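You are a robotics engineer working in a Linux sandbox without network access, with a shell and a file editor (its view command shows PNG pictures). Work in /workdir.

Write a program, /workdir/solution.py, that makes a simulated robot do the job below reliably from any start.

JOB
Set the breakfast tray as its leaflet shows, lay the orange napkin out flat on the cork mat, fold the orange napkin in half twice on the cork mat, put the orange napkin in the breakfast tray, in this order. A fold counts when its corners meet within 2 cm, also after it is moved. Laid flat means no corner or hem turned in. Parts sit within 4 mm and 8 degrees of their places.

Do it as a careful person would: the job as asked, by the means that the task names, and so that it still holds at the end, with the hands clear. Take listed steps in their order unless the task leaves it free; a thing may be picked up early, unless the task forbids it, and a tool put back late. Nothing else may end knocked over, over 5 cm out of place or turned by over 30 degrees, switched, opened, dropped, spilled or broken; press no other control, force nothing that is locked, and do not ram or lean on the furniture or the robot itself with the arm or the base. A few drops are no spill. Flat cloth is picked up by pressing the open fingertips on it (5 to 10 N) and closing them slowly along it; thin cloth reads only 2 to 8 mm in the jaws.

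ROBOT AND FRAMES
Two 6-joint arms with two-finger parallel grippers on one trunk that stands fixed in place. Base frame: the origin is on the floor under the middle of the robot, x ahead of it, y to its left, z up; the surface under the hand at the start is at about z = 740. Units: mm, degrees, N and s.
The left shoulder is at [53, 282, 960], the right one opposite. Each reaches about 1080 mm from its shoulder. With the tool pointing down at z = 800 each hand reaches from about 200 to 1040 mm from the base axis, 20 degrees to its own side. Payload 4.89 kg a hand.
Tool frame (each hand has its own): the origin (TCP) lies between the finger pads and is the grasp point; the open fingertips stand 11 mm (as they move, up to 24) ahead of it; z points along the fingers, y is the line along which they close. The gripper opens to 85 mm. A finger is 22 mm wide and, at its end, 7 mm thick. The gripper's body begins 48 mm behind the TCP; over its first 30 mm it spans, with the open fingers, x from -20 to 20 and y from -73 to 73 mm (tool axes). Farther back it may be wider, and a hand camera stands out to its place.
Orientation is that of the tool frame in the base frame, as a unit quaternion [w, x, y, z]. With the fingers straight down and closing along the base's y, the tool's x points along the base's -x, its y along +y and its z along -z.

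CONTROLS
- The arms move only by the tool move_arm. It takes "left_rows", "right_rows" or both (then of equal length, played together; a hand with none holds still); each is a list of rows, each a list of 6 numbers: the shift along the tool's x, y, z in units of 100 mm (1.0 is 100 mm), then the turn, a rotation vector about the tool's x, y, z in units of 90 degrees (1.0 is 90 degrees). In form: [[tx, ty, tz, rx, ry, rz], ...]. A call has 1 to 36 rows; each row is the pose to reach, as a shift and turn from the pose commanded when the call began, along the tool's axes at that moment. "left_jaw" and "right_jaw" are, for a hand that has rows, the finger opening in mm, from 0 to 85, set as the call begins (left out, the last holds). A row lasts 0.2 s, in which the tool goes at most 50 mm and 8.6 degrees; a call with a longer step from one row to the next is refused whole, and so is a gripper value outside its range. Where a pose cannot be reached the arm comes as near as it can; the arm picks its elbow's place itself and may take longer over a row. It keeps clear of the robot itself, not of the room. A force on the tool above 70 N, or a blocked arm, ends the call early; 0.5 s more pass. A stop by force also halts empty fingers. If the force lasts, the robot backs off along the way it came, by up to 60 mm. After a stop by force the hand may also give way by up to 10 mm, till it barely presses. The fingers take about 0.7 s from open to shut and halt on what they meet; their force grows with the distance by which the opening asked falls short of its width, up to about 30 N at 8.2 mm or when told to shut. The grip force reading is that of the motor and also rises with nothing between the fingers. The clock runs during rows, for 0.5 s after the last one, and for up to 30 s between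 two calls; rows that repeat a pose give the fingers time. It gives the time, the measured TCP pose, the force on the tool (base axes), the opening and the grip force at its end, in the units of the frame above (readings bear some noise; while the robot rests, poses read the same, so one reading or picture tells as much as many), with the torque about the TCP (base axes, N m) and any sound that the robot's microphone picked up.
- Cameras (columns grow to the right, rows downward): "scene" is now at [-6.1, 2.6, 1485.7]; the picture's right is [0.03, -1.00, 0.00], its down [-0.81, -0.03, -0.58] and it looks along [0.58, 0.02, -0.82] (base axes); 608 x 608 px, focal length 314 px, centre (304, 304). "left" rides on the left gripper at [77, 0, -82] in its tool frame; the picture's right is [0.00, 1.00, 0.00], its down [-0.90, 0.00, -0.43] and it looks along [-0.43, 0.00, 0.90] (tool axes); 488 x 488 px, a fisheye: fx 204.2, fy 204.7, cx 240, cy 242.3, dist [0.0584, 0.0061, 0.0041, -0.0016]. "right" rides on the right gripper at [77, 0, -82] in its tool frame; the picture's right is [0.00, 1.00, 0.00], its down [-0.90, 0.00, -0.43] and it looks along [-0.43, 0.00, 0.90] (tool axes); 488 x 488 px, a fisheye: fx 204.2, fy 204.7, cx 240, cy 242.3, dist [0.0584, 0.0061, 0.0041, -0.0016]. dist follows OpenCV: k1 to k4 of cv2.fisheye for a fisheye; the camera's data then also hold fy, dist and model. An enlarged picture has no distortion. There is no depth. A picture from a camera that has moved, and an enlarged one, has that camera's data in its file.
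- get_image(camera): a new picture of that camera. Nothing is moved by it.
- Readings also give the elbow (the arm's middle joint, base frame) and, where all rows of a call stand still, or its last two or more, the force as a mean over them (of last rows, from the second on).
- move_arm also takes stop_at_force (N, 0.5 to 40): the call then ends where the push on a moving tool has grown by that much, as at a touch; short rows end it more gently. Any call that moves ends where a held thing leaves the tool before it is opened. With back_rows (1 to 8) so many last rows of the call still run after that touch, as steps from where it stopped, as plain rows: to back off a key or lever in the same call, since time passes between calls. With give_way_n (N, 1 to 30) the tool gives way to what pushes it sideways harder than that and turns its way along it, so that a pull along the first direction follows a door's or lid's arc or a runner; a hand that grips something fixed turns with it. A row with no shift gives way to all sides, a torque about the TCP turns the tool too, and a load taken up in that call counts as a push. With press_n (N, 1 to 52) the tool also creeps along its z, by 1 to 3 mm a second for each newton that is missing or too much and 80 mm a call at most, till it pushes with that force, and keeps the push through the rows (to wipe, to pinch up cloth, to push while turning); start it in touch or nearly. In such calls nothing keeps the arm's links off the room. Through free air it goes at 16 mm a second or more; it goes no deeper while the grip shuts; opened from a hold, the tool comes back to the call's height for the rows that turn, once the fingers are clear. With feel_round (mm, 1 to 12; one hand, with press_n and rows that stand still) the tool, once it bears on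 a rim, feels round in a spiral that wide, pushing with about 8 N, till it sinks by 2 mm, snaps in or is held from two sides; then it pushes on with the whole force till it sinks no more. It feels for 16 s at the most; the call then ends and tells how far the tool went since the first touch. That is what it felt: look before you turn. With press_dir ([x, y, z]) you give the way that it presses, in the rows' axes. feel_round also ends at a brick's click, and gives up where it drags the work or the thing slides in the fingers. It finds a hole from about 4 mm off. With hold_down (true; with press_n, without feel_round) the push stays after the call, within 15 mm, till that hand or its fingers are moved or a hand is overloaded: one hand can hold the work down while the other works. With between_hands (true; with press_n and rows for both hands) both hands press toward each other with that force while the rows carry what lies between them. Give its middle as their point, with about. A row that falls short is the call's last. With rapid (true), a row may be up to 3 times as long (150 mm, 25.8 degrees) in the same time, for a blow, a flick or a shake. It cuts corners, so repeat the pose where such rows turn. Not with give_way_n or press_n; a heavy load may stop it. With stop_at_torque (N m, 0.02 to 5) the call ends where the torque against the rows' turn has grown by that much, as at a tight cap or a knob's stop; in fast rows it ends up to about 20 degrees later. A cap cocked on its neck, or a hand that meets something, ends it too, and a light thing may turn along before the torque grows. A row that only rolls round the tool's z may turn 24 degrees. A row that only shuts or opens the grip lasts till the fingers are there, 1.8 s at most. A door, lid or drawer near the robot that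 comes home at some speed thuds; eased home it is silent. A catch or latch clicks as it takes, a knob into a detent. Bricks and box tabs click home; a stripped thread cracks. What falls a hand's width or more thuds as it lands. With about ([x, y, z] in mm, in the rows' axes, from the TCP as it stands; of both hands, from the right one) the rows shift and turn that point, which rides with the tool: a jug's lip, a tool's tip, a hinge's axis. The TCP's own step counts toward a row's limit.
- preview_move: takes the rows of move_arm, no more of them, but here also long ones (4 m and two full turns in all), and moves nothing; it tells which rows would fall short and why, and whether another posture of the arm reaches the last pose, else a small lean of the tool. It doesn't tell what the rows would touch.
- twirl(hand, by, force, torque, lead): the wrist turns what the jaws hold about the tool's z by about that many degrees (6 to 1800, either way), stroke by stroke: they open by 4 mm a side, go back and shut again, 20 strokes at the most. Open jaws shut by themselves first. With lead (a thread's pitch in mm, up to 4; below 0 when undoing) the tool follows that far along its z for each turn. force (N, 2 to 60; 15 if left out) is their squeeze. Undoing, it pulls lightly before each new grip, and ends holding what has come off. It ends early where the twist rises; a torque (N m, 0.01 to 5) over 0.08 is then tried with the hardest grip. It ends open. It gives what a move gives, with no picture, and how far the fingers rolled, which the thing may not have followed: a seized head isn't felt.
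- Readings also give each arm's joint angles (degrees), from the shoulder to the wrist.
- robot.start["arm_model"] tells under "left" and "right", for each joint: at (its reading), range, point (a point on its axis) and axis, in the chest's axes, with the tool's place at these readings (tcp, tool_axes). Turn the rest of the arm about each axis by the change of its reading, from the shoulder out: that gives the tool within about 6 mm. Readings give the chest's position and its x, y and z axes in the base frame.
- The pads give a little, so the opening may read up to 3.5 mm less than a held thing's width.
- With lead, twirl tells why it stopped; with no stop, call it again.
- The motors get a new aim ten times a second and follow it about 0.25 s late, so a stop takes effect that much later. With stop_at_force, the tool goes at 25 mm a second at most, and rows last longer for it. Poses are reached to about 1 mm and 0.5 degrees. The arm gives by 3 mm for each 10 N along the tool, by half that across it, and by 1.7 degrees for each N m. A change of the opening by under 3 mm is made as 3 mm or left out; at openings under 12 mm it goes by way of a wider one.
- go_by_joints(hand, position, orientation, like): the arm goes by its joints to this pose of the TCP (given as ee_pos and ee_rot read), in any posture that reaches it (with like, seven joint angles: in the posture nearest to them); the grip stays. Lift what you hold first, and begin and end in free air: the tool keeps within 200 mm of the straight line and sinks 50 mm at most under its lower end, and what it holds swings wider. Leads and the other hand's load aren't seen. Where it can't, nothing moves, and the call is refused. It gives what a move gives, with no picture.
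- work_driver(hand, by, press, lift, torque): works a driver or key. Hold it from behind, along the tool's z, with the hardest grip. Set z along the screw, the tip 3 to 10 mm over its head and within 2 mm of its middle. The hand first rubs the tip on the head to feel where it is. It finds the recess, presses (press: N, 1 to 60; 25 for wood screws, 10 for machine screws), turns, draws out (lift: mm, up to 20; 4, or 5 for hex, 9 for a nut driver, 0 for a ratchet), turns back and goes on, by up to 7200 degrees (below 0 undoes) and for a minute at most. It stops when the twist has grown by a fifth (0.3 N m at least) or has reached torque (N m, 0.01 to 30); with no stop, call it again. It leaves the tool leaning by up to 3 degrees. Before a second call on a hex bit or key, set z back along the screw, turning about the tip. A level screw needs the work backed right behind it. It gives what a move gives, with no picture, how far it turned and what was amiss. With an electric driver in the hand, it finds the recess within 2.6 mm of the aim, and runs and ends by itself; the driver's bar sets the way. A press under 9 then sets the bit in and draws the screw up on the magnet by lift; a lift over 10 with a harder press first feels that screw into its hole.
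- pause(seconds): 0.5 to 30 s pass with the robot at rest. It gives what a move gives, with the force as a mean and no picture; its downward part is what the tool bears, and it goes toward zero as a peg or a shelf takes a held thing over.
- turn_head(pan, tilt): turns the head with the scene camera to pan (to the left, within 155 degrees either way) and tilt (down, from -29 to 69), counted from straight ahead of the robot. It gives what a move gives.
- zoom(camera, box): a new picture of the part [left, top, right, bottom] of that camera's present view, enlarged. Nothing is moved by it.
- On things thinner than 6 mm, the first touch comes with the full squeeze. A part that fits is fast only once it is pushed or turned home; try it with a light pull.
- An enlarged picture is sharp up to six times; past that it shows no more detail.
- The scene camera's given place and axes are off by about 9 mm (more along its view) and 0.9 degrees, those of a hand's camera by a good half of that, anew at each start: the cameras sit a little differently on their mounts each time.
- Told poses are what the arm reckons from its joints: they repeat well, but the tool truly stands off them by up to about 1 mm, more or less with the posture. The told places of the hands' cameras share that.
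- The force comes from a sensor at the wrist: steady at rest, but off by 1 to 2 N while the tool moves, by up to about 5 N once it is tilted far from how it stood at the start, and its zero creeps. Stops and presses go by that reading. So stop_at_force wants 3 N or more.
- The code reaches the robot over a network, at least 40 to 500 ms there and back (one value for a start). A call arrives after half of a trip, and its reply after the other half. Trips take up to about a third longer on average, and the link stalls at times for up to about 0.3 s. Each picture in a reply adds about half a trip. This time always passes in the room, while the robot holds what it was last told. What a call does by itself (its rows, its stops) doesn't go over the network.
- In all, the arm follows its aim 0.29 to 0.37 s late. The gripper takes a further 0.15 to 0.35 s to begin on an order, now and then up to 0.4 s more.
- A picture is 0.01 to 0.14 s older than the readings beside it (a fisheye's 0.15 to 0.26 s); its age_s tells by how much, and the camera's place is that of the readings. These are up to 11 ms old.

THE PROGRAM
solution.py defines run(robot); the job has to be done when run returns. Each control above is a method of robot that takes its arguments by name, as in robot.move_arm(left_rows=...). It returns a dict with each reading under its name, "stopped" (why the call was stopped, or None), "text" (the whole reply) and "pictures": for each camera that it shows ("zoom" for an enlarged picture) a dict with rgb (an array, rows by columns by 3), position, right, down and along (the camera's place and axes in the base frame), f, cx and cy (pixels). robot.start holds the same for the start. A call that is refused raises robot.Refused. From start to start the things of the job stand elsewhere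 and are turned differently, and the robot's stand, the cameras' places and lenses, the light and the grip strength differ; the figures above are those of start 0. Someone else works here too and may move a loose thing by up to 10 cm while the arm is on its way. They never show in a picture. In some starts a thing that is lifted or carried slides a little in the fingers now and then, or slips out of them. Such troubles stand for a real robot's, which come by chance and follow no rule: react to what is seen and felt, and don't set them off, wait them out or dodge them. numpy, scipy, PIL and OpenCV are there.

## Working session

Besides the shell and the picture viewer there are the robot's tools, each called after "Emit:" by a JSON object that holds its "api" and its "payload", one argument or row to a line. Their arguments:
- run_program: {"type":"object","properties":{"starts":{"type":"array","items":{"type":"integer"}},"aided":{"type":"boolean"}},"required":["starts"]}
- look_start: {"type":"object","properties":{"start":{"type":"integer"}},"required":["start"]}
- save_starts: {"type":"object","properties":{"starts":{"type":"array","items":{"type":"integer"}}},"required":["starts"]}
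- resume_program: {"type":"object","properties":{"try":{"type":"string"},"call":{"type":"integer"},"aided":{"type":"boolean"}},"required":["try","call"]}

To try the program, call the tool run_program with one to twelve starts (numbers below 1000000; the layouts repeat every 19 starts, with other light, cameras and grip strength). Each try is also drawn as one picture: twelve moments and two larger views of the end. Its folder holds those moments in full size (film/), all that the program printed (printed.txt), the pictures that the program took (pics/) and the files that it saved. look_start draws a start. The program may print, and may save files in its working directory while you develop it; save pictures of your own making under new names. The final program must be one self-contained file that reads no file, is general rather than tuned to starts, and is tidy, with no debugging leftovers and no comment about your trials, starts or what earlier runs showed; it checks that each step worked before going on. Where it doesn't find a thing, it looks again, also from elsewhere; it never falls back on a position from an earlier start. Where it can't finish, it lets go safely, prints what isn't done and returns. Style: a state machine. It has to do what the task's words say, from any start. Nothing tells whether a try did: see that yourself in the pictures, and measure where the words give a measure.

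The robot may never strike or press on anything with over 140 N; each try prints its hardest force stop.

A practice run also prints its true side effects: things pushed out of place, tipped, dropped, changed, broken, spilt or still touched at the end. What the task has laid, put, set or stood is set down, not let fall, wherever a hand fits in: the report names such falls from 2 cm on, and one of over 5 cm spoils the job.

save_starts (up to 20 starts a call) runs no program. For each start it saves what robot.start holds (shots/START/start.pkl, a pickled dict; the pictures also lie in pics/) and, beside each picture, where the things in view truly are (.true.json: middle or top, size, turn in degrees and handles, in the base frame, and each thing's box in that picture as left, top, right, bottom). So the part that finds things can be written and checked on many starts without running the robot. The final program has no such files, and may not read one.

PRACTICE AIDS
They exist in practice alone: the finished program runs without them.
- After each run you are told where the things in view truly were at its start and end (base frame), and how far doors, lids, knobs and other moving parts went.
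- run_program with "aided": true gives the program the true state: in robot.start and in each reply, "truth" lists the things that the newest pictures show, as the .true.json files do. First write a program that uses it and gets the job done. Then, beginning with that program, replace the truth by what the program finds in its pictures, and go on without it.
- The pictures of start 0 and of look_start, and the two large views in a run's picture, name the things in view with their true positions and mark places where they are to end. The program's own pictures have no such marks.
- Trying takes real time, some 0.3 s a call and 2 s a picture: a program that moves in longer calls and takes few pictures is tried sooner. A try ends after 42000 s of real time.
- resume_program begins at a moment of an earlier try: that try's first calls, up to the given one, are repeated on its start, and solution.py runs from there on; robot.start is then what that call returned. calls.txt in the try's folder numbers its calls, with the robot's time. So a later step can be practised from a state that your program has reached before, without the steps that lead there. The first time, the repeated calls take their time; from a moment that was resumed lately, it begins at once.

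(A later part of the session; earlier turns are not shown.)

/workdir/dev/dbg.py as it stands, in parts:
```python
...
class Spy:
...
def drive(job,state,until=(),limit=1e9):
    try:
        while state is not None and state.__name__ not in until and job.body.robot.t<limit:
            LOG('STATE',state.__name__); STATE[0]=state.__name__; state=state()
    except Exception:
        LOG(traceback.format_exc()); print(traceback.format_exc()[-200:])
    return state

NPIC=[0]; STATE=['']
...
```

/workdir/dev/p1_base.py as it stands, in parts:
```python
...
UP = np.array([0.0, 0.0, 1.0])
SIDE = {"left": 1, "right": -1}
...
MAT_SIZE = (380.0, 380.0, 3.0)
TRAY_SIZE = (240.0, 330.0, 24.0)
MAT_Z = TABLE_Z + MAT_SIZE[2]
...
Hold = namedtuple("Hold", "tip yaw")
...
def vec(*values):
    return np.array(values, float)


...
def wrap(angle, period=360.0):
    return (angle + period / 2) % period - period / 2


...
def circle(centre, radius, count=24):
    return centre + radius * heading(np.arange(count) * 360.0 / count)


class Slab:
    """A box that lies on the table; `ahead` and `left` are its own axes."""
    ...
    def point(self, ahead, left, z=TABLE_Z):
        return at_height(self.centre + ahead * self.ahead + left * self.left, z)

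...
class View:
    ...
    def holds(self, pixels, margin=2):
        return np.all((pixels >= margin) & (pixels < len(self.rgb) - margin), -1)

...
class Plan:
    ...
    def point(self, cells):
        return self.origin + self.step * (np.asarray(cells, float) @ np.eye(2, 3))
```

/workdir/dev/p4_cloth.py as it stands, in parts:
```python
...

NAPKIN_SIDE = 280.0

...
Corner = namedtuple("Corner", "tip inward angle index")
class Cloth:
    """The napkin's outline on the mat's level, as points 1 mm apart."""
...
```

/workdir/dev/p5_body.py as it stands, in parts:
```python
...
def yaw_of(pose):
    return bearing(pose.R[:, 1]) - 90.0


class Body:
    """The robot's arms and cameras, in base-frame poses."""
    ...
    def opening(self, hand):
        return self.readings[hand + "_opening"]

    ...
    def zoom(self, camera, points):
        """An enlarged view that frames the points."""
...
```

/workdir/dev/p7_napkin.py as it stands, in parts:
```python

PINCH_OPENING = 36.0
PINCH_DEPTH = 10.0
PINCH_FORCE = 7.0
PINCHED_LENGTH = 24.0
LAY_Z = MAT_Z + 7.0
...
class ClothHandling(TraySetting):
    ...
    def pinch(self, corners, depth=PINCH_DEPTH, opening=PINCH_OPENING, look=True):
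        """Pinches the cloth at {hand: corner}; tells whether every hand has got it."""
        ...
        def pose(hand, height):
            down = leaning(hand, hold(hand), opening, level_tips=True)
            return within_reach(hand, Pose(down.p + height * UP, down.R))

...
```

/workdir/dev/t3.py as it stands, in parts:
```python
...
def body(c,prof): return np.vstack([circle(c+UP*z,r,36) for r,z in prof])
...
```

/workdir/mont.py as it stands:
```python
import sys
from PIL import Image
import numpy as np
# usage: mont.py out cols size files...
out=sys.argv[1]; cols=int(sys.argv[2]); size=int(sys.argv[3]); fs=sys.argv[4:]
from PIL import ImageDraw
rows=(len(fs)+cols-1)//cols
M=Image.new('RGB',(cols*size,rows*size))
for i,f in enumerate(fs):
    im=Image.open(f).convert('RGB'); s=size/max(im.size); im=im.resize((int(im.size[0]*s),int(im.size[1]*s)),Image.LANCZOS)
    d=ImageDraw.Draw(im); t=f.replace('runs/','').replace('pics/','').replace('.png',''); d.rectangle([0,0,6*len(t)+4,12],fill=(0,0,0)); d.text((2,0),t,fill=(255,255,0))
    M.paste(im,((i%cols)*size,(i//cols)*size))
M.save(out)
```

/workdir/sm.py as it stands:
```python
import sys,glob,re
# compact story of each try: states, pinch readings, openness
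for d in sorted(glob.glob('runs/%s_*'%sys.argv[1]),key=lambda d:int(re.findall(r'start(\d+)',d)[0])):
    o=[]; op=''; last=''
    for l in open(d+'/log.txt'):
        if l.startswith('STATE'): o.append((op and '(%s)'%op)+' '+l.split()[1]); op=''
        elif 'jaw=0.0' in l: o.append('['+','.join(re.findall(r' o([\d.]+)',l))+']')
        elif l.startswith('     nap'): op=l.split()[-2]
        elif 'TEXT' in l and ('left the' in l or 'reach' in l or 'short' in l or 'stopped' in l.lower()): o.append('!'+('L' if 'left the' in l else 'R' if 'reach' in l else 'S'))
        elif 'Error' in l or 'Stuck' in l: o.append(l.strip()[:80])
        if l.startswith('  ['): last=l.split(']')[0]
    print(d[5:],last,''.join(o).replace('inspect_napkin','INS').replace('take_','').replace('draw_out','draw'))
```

View /workdir/pics/m.png

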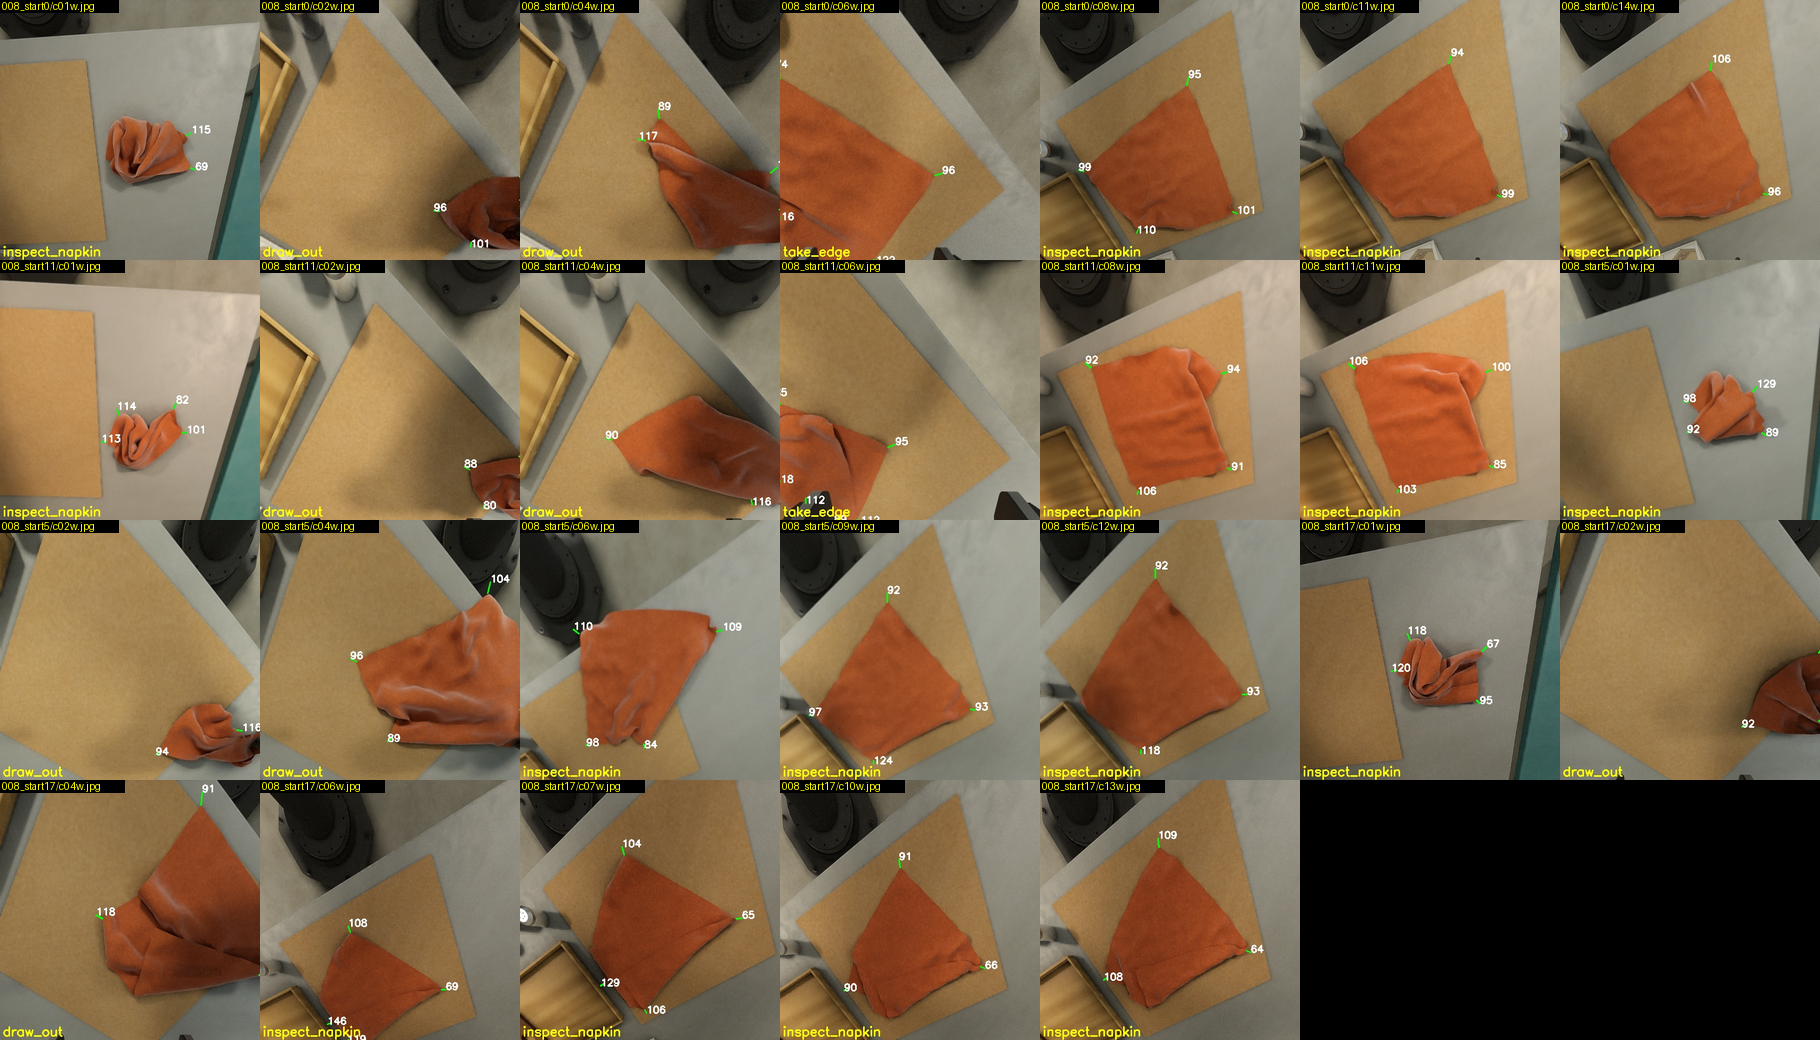

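View /workdir/pics/m2.png

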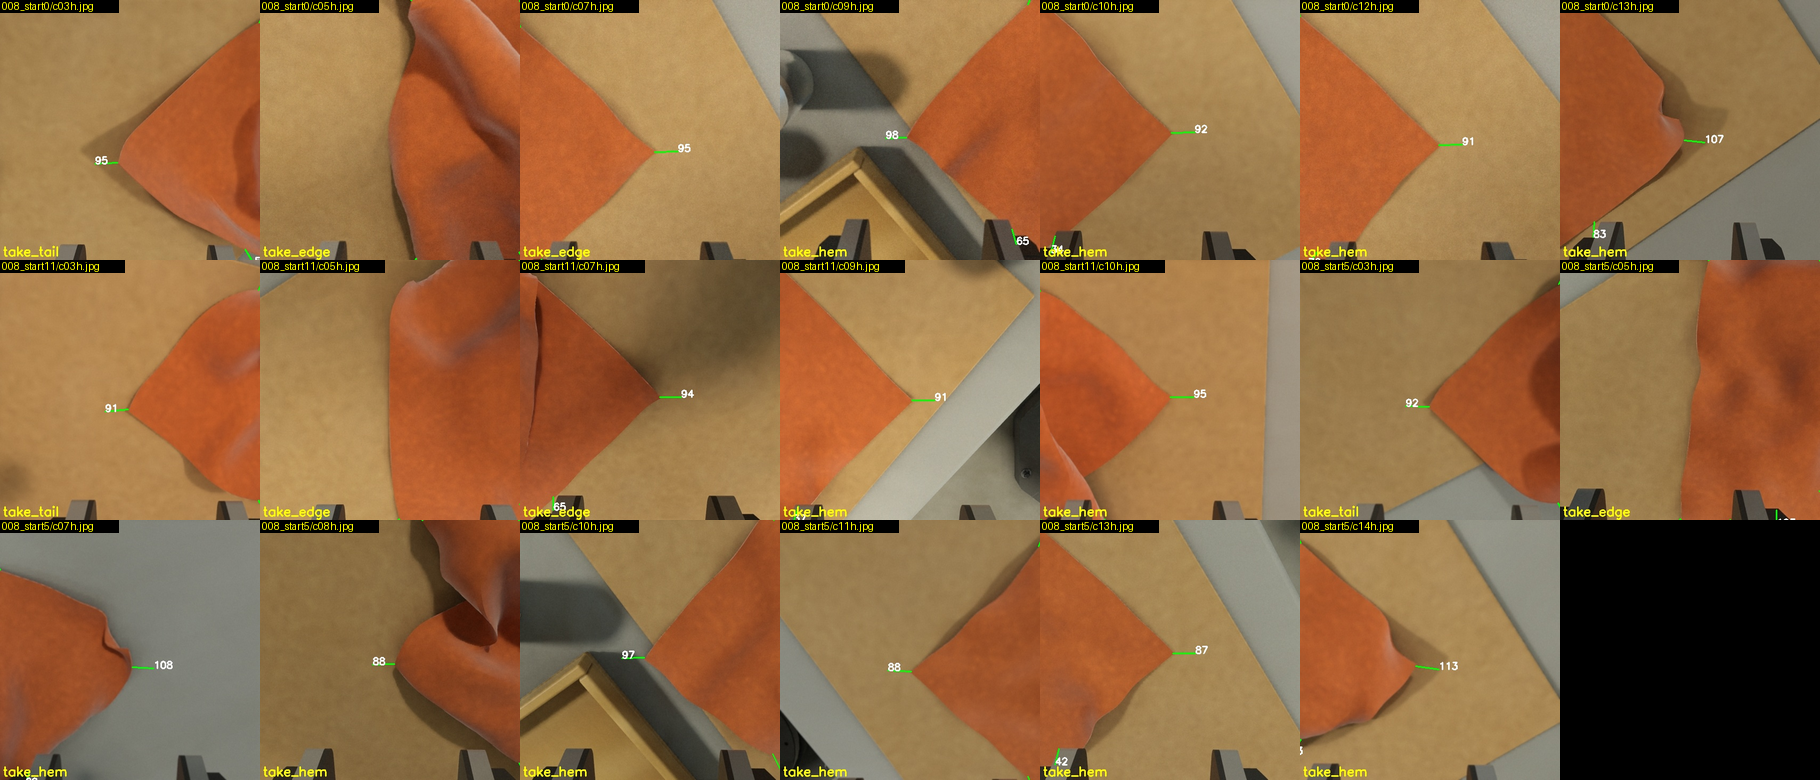

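```bash
cd /workdir; sed -n '/STATE take_edge/,/STATE inspect/p' runs/008_start0/log.txt | cut -c1-210; echo; sed -n '/STATE take_hem/,/STATE take_hem/p' runs/008_start5/log.txt | head -32| cut -c1-210
```

```text
STATE take_edge
  [37 93.5s r510] move_arm r_rows=8 r_jaw=36.0 | r [707.7, 129.8, 876.3] o35.9 g0.0 F[-0.5, 0.3, 0.6]
     nap [[558, 259, 741], [601, 383, 760], [693, 250, 744], [629, 46, 748]] 0.45 779.0
  [38 93.5s r513] zoom camera=right PIC16
    -> cloth 5 area 0.104 
  [39 95.8s r525] move_arm r_rows=4 | r [706.2, 131.0, 770.5] o35.9 g0.1 F[0.7, 0.3, 0.6]
     nap [[558, 259, 741], [601, 383, 760], [693, 250, 744], [629, 46, 747]] 0.46 779.0
  [40 97.2s r534] move_arm press_n=7.0 r_rows=3 | r [706.6, 131.0, 767.2] o36.3 g0.8 F[-0.9, -0.9, 8.0]
     nap [[558, 259, 741], [600, 383, 760], [693, 250, 744], [629, 46, 748]] 0.46 778.0
  [41 99.7s r552] move_arm press_n=7.0 r_rows=5 r_jaw=0.0 | r [706.1, 131.6, 768.6] o2.1 g29.4 F[-1.5, 2.0, 6.2]
     nap [[558, 259, 741], [600, 383, 760], [695, 246, 744], [629, 46, 747]] 0.46 771.0
  [42 105.1s r596] move_arm l_rows=21 r_rows=21 | l [901.0, 225.3, 774.1] o2.1 g30.3 F[-0.3, 0.0, -0.5] | r [833.8, -20.1, 770.3] o2.1 g29.8 F[-0.4, 0.0, 0.4]
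     nap [[633, 208, 744], [897, 227, 763], [799, 29, 744], [696, -79, 747]] 0.79 767.0
  [43 106.8s r610] move_arm r_rows=1 r_jaw=36.0 | r [833.7, -20.1, 770.2] o35.9 g0.1 F[-0.4, 0.2, 0.2]
     nap [[633, 208, 744], [897, 227, 762], [799, 29, 744], [696, -79, 747]] 0.8 767.0
  [44 108.4s r624] move_arm r_rows=4 | r [834.1, -20.0, 850.4] o35.9 g0.2 F[0.2, 0.2, -0.2]
     nap [[633, 208, 744], [897, 227, 762], [799, 29, 744], [696, -79, 746]] 0.8 767.0
  [45 111.0s r651] move_arm r_rows=12 r_jaw=85.0 | r [722.2, 150.4, 929.2] o85.3 g0.1 F[0.4, 0.1, 0.3]
     TEXT right hand out of reach, approached as far as the arm can: row 8 (row 8: the arm would meet the other arm; short by 33.0 mm and 2.0 degrees)
  [46 111.0s r654] zoom camera=right PIC17
    -> cloth 6 area 0.600 [([684.0, -41.0], 74), ([634.0, 206.0], 96), ([827.0, 239.0], 122), ([864.0, 49.0], 116)]
  [47 115.0s r680] move_arm r_rows=8 r_jaw=36.0 | r [642.4, 199.9, 876.0] o35.7 g0.0 F[-0.5, 0.4, 0.4]
  [48 115.0s r683] zoom camera=right PIC18
    -> cloth 7 area 0.062 
  [49 117.3s r696] move_arm r_rows=4 | r [641.0, 200.8, 770.9] o35.7 g0.1 F[0.1, 0.8, 0.9]
  [50 118.8s r707] move_arm press_n=7.0 r_rows=3 | r [641.7, 200.7, 767.1] o35.9 g0.2 F[-1.5, -2.2, 8.0]
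  [51 121.2s r723] move_arm press_n=7.0 r_rows=5 r_jaw=0.0 | r [643.0, 200.4, 768.4] o0.0 g23.2 F[2.8, -0.5, 6.7]
     nap [[643, 203, 743], [896, 226, 762], [799, 29, 744], [679, -69, 747]] 0.81 767.0
STATE inspect_napkin

STATE take_hem
  [46 114.9s r517] move_arm l_rows=24 l_jaw=36.0 r_rows=24 r_jaw=36.0 | l [598.2, 327.1, 872.9] o36.4 g0.1 F[-0.2, 0.2, -0.2] | r [744.4, 102.0, 875.0] o36.0 g0.1 F[0.1, 0.1, 0.0]
  [47 114.9s r519] zoom camera=left PIC18
    -> cloth 7 area 0.073 
  [48 114.9s r520] zoom camera=right PIC19
    -> cloth 8 area 0.072 
  [49 117.8s r525] move_arm l_rows=4 r_rows=4 | l [595.3, 322.4, 767.8] o36.4 g0.1 F[-0.4, 0.4, -0.1] | r [740.1, 104.4, 770.5] o36.0 g0.1 F[0.0, -0.3, 1.2]
     nap [[475, 102, 702], [590, 333, 750], [732, 117, 743], [680, -34, 744]] 0.7 778.0
  [50 119.2s r532] move_arm press_n=7.0 l_rows=3 r_rows=3 | l [595.1, 322.6, 763.6] o36.8 g0.8 F[-1.5, 0.6, 7.0] | r [740.4, 104.4, 768.2] o36.0 g0.4 F[0.2, 0.0, 4.4]
     nap [[475, 102, 702], [590, 332, 751], [732, 117, 743], [680, -34, 744]] 0.69 778.0
  [51 121.6s r547] move_arm press_n=7.0 l_rows=5 l_jaw=0.0 r_rows=5 r_jaw=0.0 | l [595.7, 321.8, 765.0] o1.6 g32.5 F[0.8, -0.5, 9.7] | r [739.7, 105.5, 769.1] o1.6 g32.3 F[-1.0, 1.5, 7.1]
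     nap [[474, 122, 697], [594, 323, 764], [729, 117, 743], [680, -32, 744]] 0.71 778.0
STATE spread
  [52 128.1s r599] move_arm l_rows=27 r_rows=27 | l [816.5, 148.6, 770.3] o1.6 g33.1 F[-0.8, 0.3, 0.1] | r [815.7, -100.0, 771.6] o1.6 g33.3 F[0.5, -0.4, 0.2]
     nap [[562, 103, 744], [815, 150, 770], [773, -93, 743], [639, -174, 741]] 0.77 770.0
STATE inspect_napkin
  [53 129.7s r610] move_arm l_rows=1 l_jaw=36.0 r_rows=1 r_jaw=36.0 | l [816.4, 148.7, 769.9] o35.6 g0.2 F[-0.3, 0.1, -0.1] | r [815.5, -99.9, 771.2] o35.6 g0.2 F[-0.1, 0.2, -0.2]
     nap [[562, 103, 744], [823, 166, 759], [772, -92, 744], [640, -174, 741]] 0.78 764.0
  [54 131.4s r616] move_arm l_rows=4 r_rows=4 | l [816.1, 148.6, 849.0] o35.6 g0.0 F[-0.1, 0.7, -1.1] | r [815.2, -99.9, 849.8] o35.6 g0.0 F[0.4, -0.1, -1.1]
     nap [[562, 103, 744], [833, 169, 756], [772, -92, 744], [640, -174, 741]] 0.79 762.0
  [55 136.2s r623] move_arm r_rows=20 r_jaw=85.0 l_rows=20 l_jaw=85.0 | l [758.1, -16.8, 1040.7] o85.2 g0.1 F[-0.1, 0.6, -0.1] | r [426.7, -642.3, 1120.7] o85.2 g0.0 F[0.1, 0.2, -0.5]
  [56 136.2s r626] zoom camera=left PIC20
    -> cloth 9 area 0.907 [([640.0, -174.0], 97), ([563.0, 103.0], 92), ([842.0, 173.0], 93), ([829.0, -117.0], 124)]
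STATE take_hem
STATE take_hem
  [67 164.3s r715] move_arm r_rows=22 r_jaw=36.0 l_rows=22 l_jaw=36.0 | l [827.1, 163.1, 875.6] o36.0 g0.0 F[-0.1, -0.3, -0.2] | r [567.1, 94.6, 877.8] o35.6 g0.2 F[-0.2, -0.2, -0.1]
  [68 164.3s r716] zoom camera=right PIC24
    -> cloth 13 area 0.063 
  [69 164.3s r718] zoom camera=left PIC25
    -> cloth 14 area 0.049 
  [70 167.1s r722] move_arm r_rows=4 l_rows=4 | l [825.6, 156.4, 771.5] o36.0 g0.0 F[-0.4, 0.1, 0.1] | r [567.1, 93.5, 771.1] o35.6 g0.1 F[-0.1, 0.1, 0.3]
     nap [[558, 100, 744], [827, 166, 757], [772, -92, 744], [638, -175, 741]] 0.79 762.0
```

```bash
cd /workdir; cat > rs <<'E'
#!/bin/bash
# ./rs TRYDIR driver.py : builds solution.py for resume_program with that try's calibration
cd /workdir
python3 - "$1" <<'P'
import pickle,sys
e,m,t=pickle.load(open('runs/%s/cal.pkl'%sys.argv[1],'rb'))
open('dev/res.py','w').write(f'''
def resumed(robot,cls=None):
    spy=Spy(robot); job=(cls or NapkinServing)(Body(spy)); job.waiting=[]
    e={{k:np.array(v) for k,v in {({k:v.tolist() for k,v in e.items()})}.items()}}
    job.body.errors.update(e); job.mat=Slab(MAT_SIZE,*{m.tolist()}); job.tray=Slab(TRAY_SIZE,*{t.tolist()}); job.facing=0.7*job.mat.yaw
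    pickle.dump((e,job.mat.place,job.tray.place),open('cal.pkl','wb'))
    for h in SIDE:
        if 0.4<job.body.opening(h)<12:
            p=job.body.pose(h); job.holds[h]=Hold(p.p+24*p.R[:,2],wrap(yaw_of(p)))
    job.cloth=Cloth(circle(job.mat.point(0,0,MAT_Z),100)); job.napkin=job.cloth.centre
    return spy,job
''')
P
./mk p1_base.py p2_see.py p3_parts.py p4_cloth.py p5_body.py p6_tray.py p7_napkin.py dbg.py res.py $2
E
chmod +x rs; sed -i 's/^NAPKIN_SIDE = 280.0/NAPKIN_SIDE = 292.0/' dev/p4_cloth.py; sed -i 's/^PINCH_OPENING = 36.0/PINCH_OPENING = 52.0/; s/^PINCH_DEPTH = 10.0/PINCH_DEPTH = 20.0/; s/^PINCHED_LENGTH = 24.0/PINCHED_LENGTH = 40.0/' dev/p7_napkin.py
cat > dev/e7.py <<'E'
def snap(job,h,r=60):
    p=job.body.pose(h); v=job.body.zoom('scene',circle(p.p-15*UP,r)); NPIC[0]+=1; cv2.imwrite('c%02ds.jpg'%NPIC[0],v.rgb[...,::-1])
def run(robot):
    spy,job=resumed(robot)
    ok=job.pinch({'right':Corner(vec(634,206,743),-38,90,0)}); snap(job,'right')
    drive(job,job.spread if ok else job.inspect_napkin,limit=spy.t+100)
E
./rs 008_start0 e7.py
```

```text
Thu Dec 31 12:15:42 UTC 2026
```

Emit:
{"api": "resume_program", "payload": {
  "try": "runs/008_start0",
  "call": 46,
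  "aided": true
}}

```text
start 0: the program ran to its end; ended at 226 s after 43 calls; force stops 0; side effects: bt napkin is still touched; picture: runs/009_start0/film.png
truly, at the start (base frame, mm): egg cup middle [620.0, -327.0, 763.0], turned -99.0 degrees; boiled egg middle [646.0, -480.0, 767.0], turned 27.0 degrees; salt pot middle [620.0, -168.0, 768.0], turned 9.0 degrees; pepper pot middle [616.0, -104.0, 768.0], turned 99.0 degrees; little jam jar middle [578.0, -243.0, 762.0], turned 9.0 degrees; orange napkin middle [728.0, 420.0, 760.0], its own corners [[690.0, 433.0, 743.0], [741.0, 335.0, 743.0], [768.0, 535.0, 752.0], [696.0, 510.0, 740.0]], 22% lying open; cork mat top [763.0, 125.0, 743.0], turned -90.0 degrees; breakfast tray top [788.0, -220.0, 746.0], turned -90.0 degrees; egg ring middle [606.0, -402.0, 746.0], turned -90.0 degrees; breakfast tray middle [788.0, -260.0, 752.0], turned -90.0 degrees
truly, at the end (base frame, mm): egg cup middle [620.0, -327.0, 763.0], turned -99.0 degrees; boiled egg middle [646.0, -480.0, 767.0], turned 27.0 degrees; salt pot middle [620.0, -168.0, 768.0], turned 9.0 degrees; pepper pot middle [616.0, -104.0, 768.0], turned 99.0 degrees; little jam jar middle [578.0, -243.0, 762.0], turned 9.0 degrees; orange napkin middle [613.0, 317.0, 756.0], its own corners [[647.0, 237.0, 762.0], [665.0, 311.0, 743.0], [543.0, 225.0, 756.0], [552.0, 232.0, 761.0]], 25% lying open; cork mat top [763.0, 125.0, 743.0], turned -90.0 degrees; breakfast tray top [788.0, -220.0, 746.0], turned -90.0 degrees
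```

```bash
cd /workdir; python3 sm.py 009; head -28 runs/009_start0/log.txt | cut -c1-200; python3 mont.py pics/m.png 5 330 runs/009_start0/c*.jpg; sed -n '44,50p' runs/009_start0/calls.txt | cut -c1-100
```

```text
009_start0   [43 225.9s r1108 [1.7](0.8) spread(0.95) INS(0.96) hem[1.7,4.0](0.94) spread(0.94) INS(0.97) hem[2.3,2.1](0.92) spread(0.91) INS(0.92) heap[1.7](0.86) draw
  [1 114.5s r611] move_arm r_rows=8 r_jaw=52.0 | r [649.8, 193.2, 873.5] o52.1 g0.1 F[0.2, 1.1, 0.5]
     nap [[633, 208, 744], [897, 227, 762], [799, 29, 744], [696, -79, 746]] 0.8 767.0
  [2 114.5s r613] get_image camera=right PIC1
  [3 114.5s r616] zoom camera=right PIC2
    -> cloth 1 area 0.058 
  [4 117.2s r627] move_arm r_rows=4 | r [650.2, 195.5, 768.8] o52.1 g0.1 F[-0.1, 1.1, 0.9]
  [5 118.6s r635] move_arm press_n=7.0 r_rows=3 | r [650.8, 195.5, 764.2] o52.7 g2.0 F[-1.4, -1.3, 7.4]
  [6 122.1s r658] move_arm press_n=7.0 r_rows=5 r_jaw=0.0 | r [653.0, 195.6, 768.2] o1.7 g29.7 F[3.5, -1.8, 8.5]
     nap [[654, 197, 749], [896, 226, 762], [799, 29, 744], [680, -68, 746]] 0.8 767.0
  [7 122.1s r661] get_image camera=scene PIC3
  [8 122.1s r664] zoom camera=scene PIC4
STATE spread
  [9 130.5s r717] move_arm l_rows=32 r_rows=32 | l [862.1, 241.3, 773.6] o2.1 g29.4 F[-0.9, 0.2, -0.9] | r [858.1, 5.5, 768.4] o1.7 g30.3 F[-2.5, 0.5, 4.7]
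     nap [[859, 7, 749], [863, 240, 762], [585, 266, 744], [593, -22, 744]] 0.95 763.0
STATE inspect_napkin
  [10 132.6s r726] move_arm l_rows=1 l_jaw=52.0 r_rows=1 r_jaw=52.0 | l [862.2, 241.5, 773.9] o52.5 g0.0 F[-0.1, 0.4, -0.3] | r [858.1, 5.2, 768.7] o52.5 g0.0 F[-0.5, 0.6, 0.0]
     nap [[864, -1, 762], [879, 255, 752], [585, 266, 744], [593, -22, 744]] 0.96 762.0
  [11 134.3s r729] move_arm l_rows=4 r_rows=4 | l [862.0, 241.3, 849.8] o52.5 g0.1 F[0.1, -0.1, -0.8] | r [857.9, 5.6, 848.2] o52.5 g0.1 F[0.0, 0.4, -0.2]
  [12 140.0s r736] move_arm r_rows=24 r_jaw=85.0 l_rows=24 l_jaw=85.0 | l [813.9, 93.1, 1040.5] o85.3 g0.1 F[-0.1, 0.2, -0.4] | r [456.3, -582.8, 1119.3] o85.3 g0.0 F[0.1, 0.9, 0.4]
  [13 140.0s r737] get_image camera=left PIC5
  [14 140.0s r739] zoom camera=left PIC6
    -> cloth 3 area 0.979 [([595.0, -21.0], 96), ([588.0, 264.0], 87), ([880.0, 260.0], 107)]
STATE take_hem
  [15 146.1s r746] move_arm r_rows=18 r_jaw=52.0 l_rows=18 l_jaw=52.0 | l [602.3, 250.6, 873.8] o52.5 g0.0 F[-0.4, 0.4, -0.1] | r [609.7, -7.3, 872.0] o52.5 g0.0 F[-0.3, 0.5, 0.0]
  [16 146.1s r747] zoom camera=right PIC7
    -> cloth 4 area 0.072 
  [17 146.1s r748] zoom camera=left PIC8
    -> cloth 5 area 0.057 
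44 108.4 s move_arm
45 111.0 s move_arm
46 111.3 s zoom
47 114.5 s move_arm
48 114.7 s get_image
49 115.1 s zoom
50 117.2 s move_arm
```

View /workdir/pics/m.png

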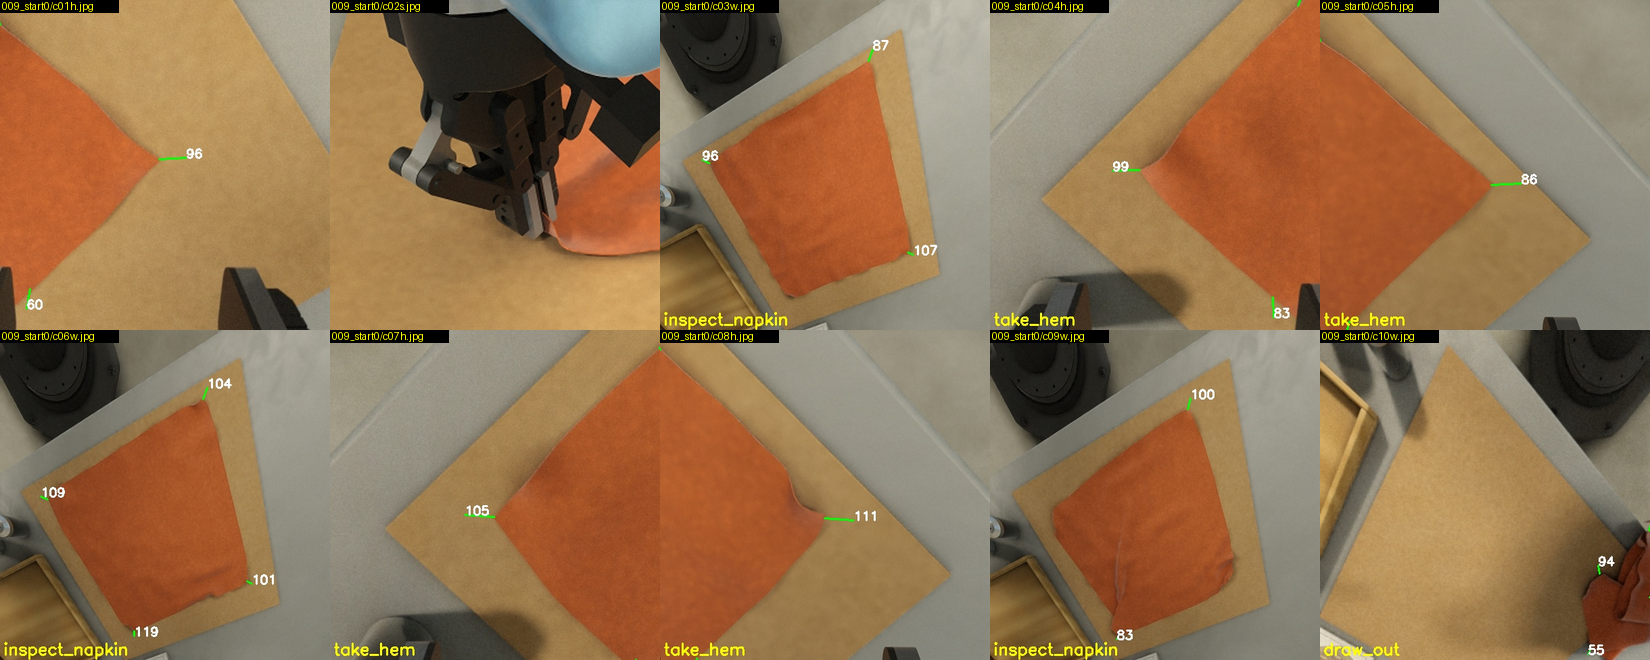

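```bash
cd /workdir; python3 - <<'E'
import cv2,numpy as np
ims=[cv2.resize(cv2.imread('runs/009_start0/c%02dw.jpg'%k)[70:480,30:440],(620,620),interpolation=cv2.INTER_CUBIC) for k in (3,6,9)]
cv2.imwrite('pics/m.png',np.hstack(ims))
E
sed -n '29,75p' runs/009_start0/log.txt | grep -v "zoom\|cloth [4578]" | cut -c1-200
```

```text
  [18 149.0s r752] move_arm r_rows=4 l_rows=4 | l [600.5, 251.5, 768.4] o52.5 g0.2 F[-0.3, -0.2, 0.3] | r [606.9, -8.2, 768.6] o52.5 g0.1 F[-0.3, 0.4, 0.4]
  [19 150.4s r759] move_arm press_n=7.0 r_rows=3 l_rows=3 | l [600.6, 251.3, 764.0] o52.7 g0.8 F[-1.1, -1.0, 6.7] | r [607.5, -7.8, 764.2] o52.7 g1.3 F[-0.5, 1.0, 6.6]
     nap [[864, -1, 762], [879, 255, 752], [585, 266, 744], [594, -23, 744]] 0.96 762.0
  [20 157.1s r805] move_arm press_n=7.0 r_rows=5 r_jaw=0.0 l_rows=5 l_jaw=0.0 | l [601.6, 249.8, 768.3] o1.7 g29.4 F[1.8, -4.8, 5.9] | r [608.3, -5.7, 768.4] o4.0 g5.6 F[1.7, 6.9, 7.1]
     nap [[858, -4, 761], [869, 257, 752], [601, 249, 744], [606, -5, 744]] 0.94 761.0
STATE spread
  [21 162.9s r850] move_arm r_rows=24 l_rows=24 | l [860.0, 242.4, 768.4] o1.7 g29.7 F[-0.8, -0.2, 0.3] | r [859.9, 2.7, 770.6] o2.1 g30.0 F[-2.8, 1.3, 6.6]
     nap [[598, -27, 744], [591, 254, 748], [861, 241, 744], [863, 7, 745]] 0.94 759.0
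STATE inspect_napkin
  [22 166.2s r867] move_arm l_rows=1 l_jaw=52.0 r_rows=1 r_jaw=52.0 | l [860.0, 242.4, 768.7] o52.7 g0.0 F[-0.2, -0.1, -0.6] | r [860.2, 2.2, 771.9] o52.5 g0.1 F[-0.1, 0.9, 0.0]
     nap [[599, -28, 744], [591, 254, 748], [873, 255, 756], [875, -1, 759]] 0.97 759.0
  [23 167.8s r870] move_arm l_rows=4 r_rows=4 | l [859.5, 242.7, 849.6] o52.7 g0.1 F[-0.2, 0.0, -0.6] | r [854.6, -0.6, 845.4] o52.5 g0.0 F[0.2, 0.3, -0.6]
  [24 173.5s r878] move_arm r_rows=24 r_jaw=85.0 l_rows=24 l_jaw=85.0 | l [814.1, 92.1, 1039.8] o85.3 g0.1 F[-0.4, 0.1, -1.2] | r [457.8, -584.0, 1119.0] o85.3 g0.1 F[0.3, 1.1, 0.7]
    -> cloth 6 area 0.991 [([602.0, -27.0], 109), ([593.0, 257.0], 104), ([877.0, 259.0], 101), ([888.0, -5.0], 119)]
STATE take_hem
  [26 179.0s r887] move_arm r_rows=18 r_jaw=52.0 l_rows=18 l_jaw=52.0 | l [606.9, 242.5, 874.5] o52.5 g0.1 F[-0.1, 0.3, -0.5] | r [616.0, -11.8, 874.9] o52.5 g0.1 F[0.3, 1.0, -0.1]
  [29 182.0s r893] move_arm r_rows=4 l_rows=4 | l [606.7, 241.3, 768.4] o52.5 g0.1 F[0.0, 0.2, 0.2] | r [614.7, -14.8, 769.2] o52.5 g0.0 F[0.0, 0.7, 0.4]
  [30 183.5s r897] move_arm press_n=7.0 r_rows=3 l_rows=3 | l [606.9, 241.4, 764.2] o52.7 g1.4 F[1.2, 0.9, 5.9] | r [614.6, -14.4, 764.1] o52.7 g1.5 F[-0.5, 0.7, 6.4]
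  [31 187.0s r917] move_arm press_n=7.0 r_rows=5 r_jaw=0.0 l_rows=5 l_jaw=0.0 | l [607.5, 237.7, 768.2] o2.3 g29.1 F[2.0, -9.6, 5.7] | r [614.8, -11.4, 768.1] o2.1 g23.1 F[1.5, 8.5, 7.4]
     nap [[611, -8, 754], [608, 238, 744], [858, 247, 757], [858, -12, 759]] 0.92 765.0
STATE spread
  [32 192.8s r961] move_arm r_rows=24 l_rows=24 | l [860.7, 244.3, 769.8] o2.1 g30.3 F[-1.4, -1.9, 3.9] | r [860.1, 2.7, 771.3] o1.7 g23.1 F[-2.3, 2.8, 6.0]
     nap [[863, 7, 757], [860, 244, 745], [597, 252, 744], [638, -8, 744]] 0.91 768.0
STATE inspect_napkin
  [33 195.5s r976] move_arm l_rows=1 l_jaw=52.0 r_rows=1 r_jaw=52.0 | l [860.4, 244.2, 770.4] o52.1 g0.1 F[0.2, 0.2, -0.6] | r [860.0, 2.8, 771.2] o52.1 g0.0 F[-0.2, 0.5, 0.0]
     nap [[884, -5, 767], [856, 239, 756], [600, 249, 744], [641, -9, 744]] 0.91 767.0
  [34 197.2s r982] move_arm l_rows=4 r_rows=4 | l [859.6, 244.1, 848.9] o52.1 g0.0 F[0.3, 0.7, -0.9] | r [860.5, 2.6, 846.6] o52.1 g0.1 F[0.0, 1.0, -0.2]
     nap [[885, -11, 764], [861, 241, 757], [600, 249, 744], [641, -9, 744]] 0.92 764.0
  [35 202.9s r990] move_arm r_rows=24 r_jaw=85.0 l_rows=24 l_jaw=85.0 | l [814.7, 94.0, 1040.2] o84.8 g0.1 F[-0.3, 0.3, -0.6] | r [454.5, -579.7, 1122.8] o84.8 g0.0 F[0.4, 0.7, 0.1]
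    -> cloth 9 area 0.931 [([601.0, 247.0], 100), ([891.0, -22.0], 83)]
STATE take_heap
  [37 206.6s r996] move_arm r_rows=8 r_jaw=45.0 l_rows=8 l_jaw=45.0 | l [748.0, 118.9, 875.0] o44.7 g0.0 F[0.2, 0.2, 0.2] | r [457.8, -582.8, 1120.5] o44.7 g0.1 F[0.0, 0.6, 0.5]
  [38 208.3s r999] move_arm l_rows=4 | l [748.4, 118.7, 769.9] o44.7 g0.0 F[0.0, 0.1, -0.2]
  [39 209.7s r1004] move_arm press_n=7.0 l_rows=3 | l [748.4, 118.5, 765.9] o45.1 g1.5 F[-3.5, 0.8, 10.5]
  [40 213.4s r1026] move_arm press_n=7.0 l_rows=5 l_jaw=0.0 | l [749.0, 118.0, 768.3] o1.7 g26.7 F[1.5, -1.5, 6.9]
     nap [[879, -8, 764], [859, 236, 757], [607, 246, 744], [644, -9, 744]] 0.86 764.0
STATE draw_out
  [41 220.0s r1062] move_arm l_rows=28 | l [603.8, 386.0, 773.0] o1.7 g27.0 F[0.3, -0.3, 1.4]
     nap [[647, 237, 762], [665, 311, 743], [543, 225, 756], [552, 232, 761]] 0.25 787.0
  [42 225.9s r1105] move_arm r_rows=22 r_jaw=85.0 | r [742.9, 132.2, 966.4] o84.8 g0.0 F[0.4, 0.9, 0.0]
```

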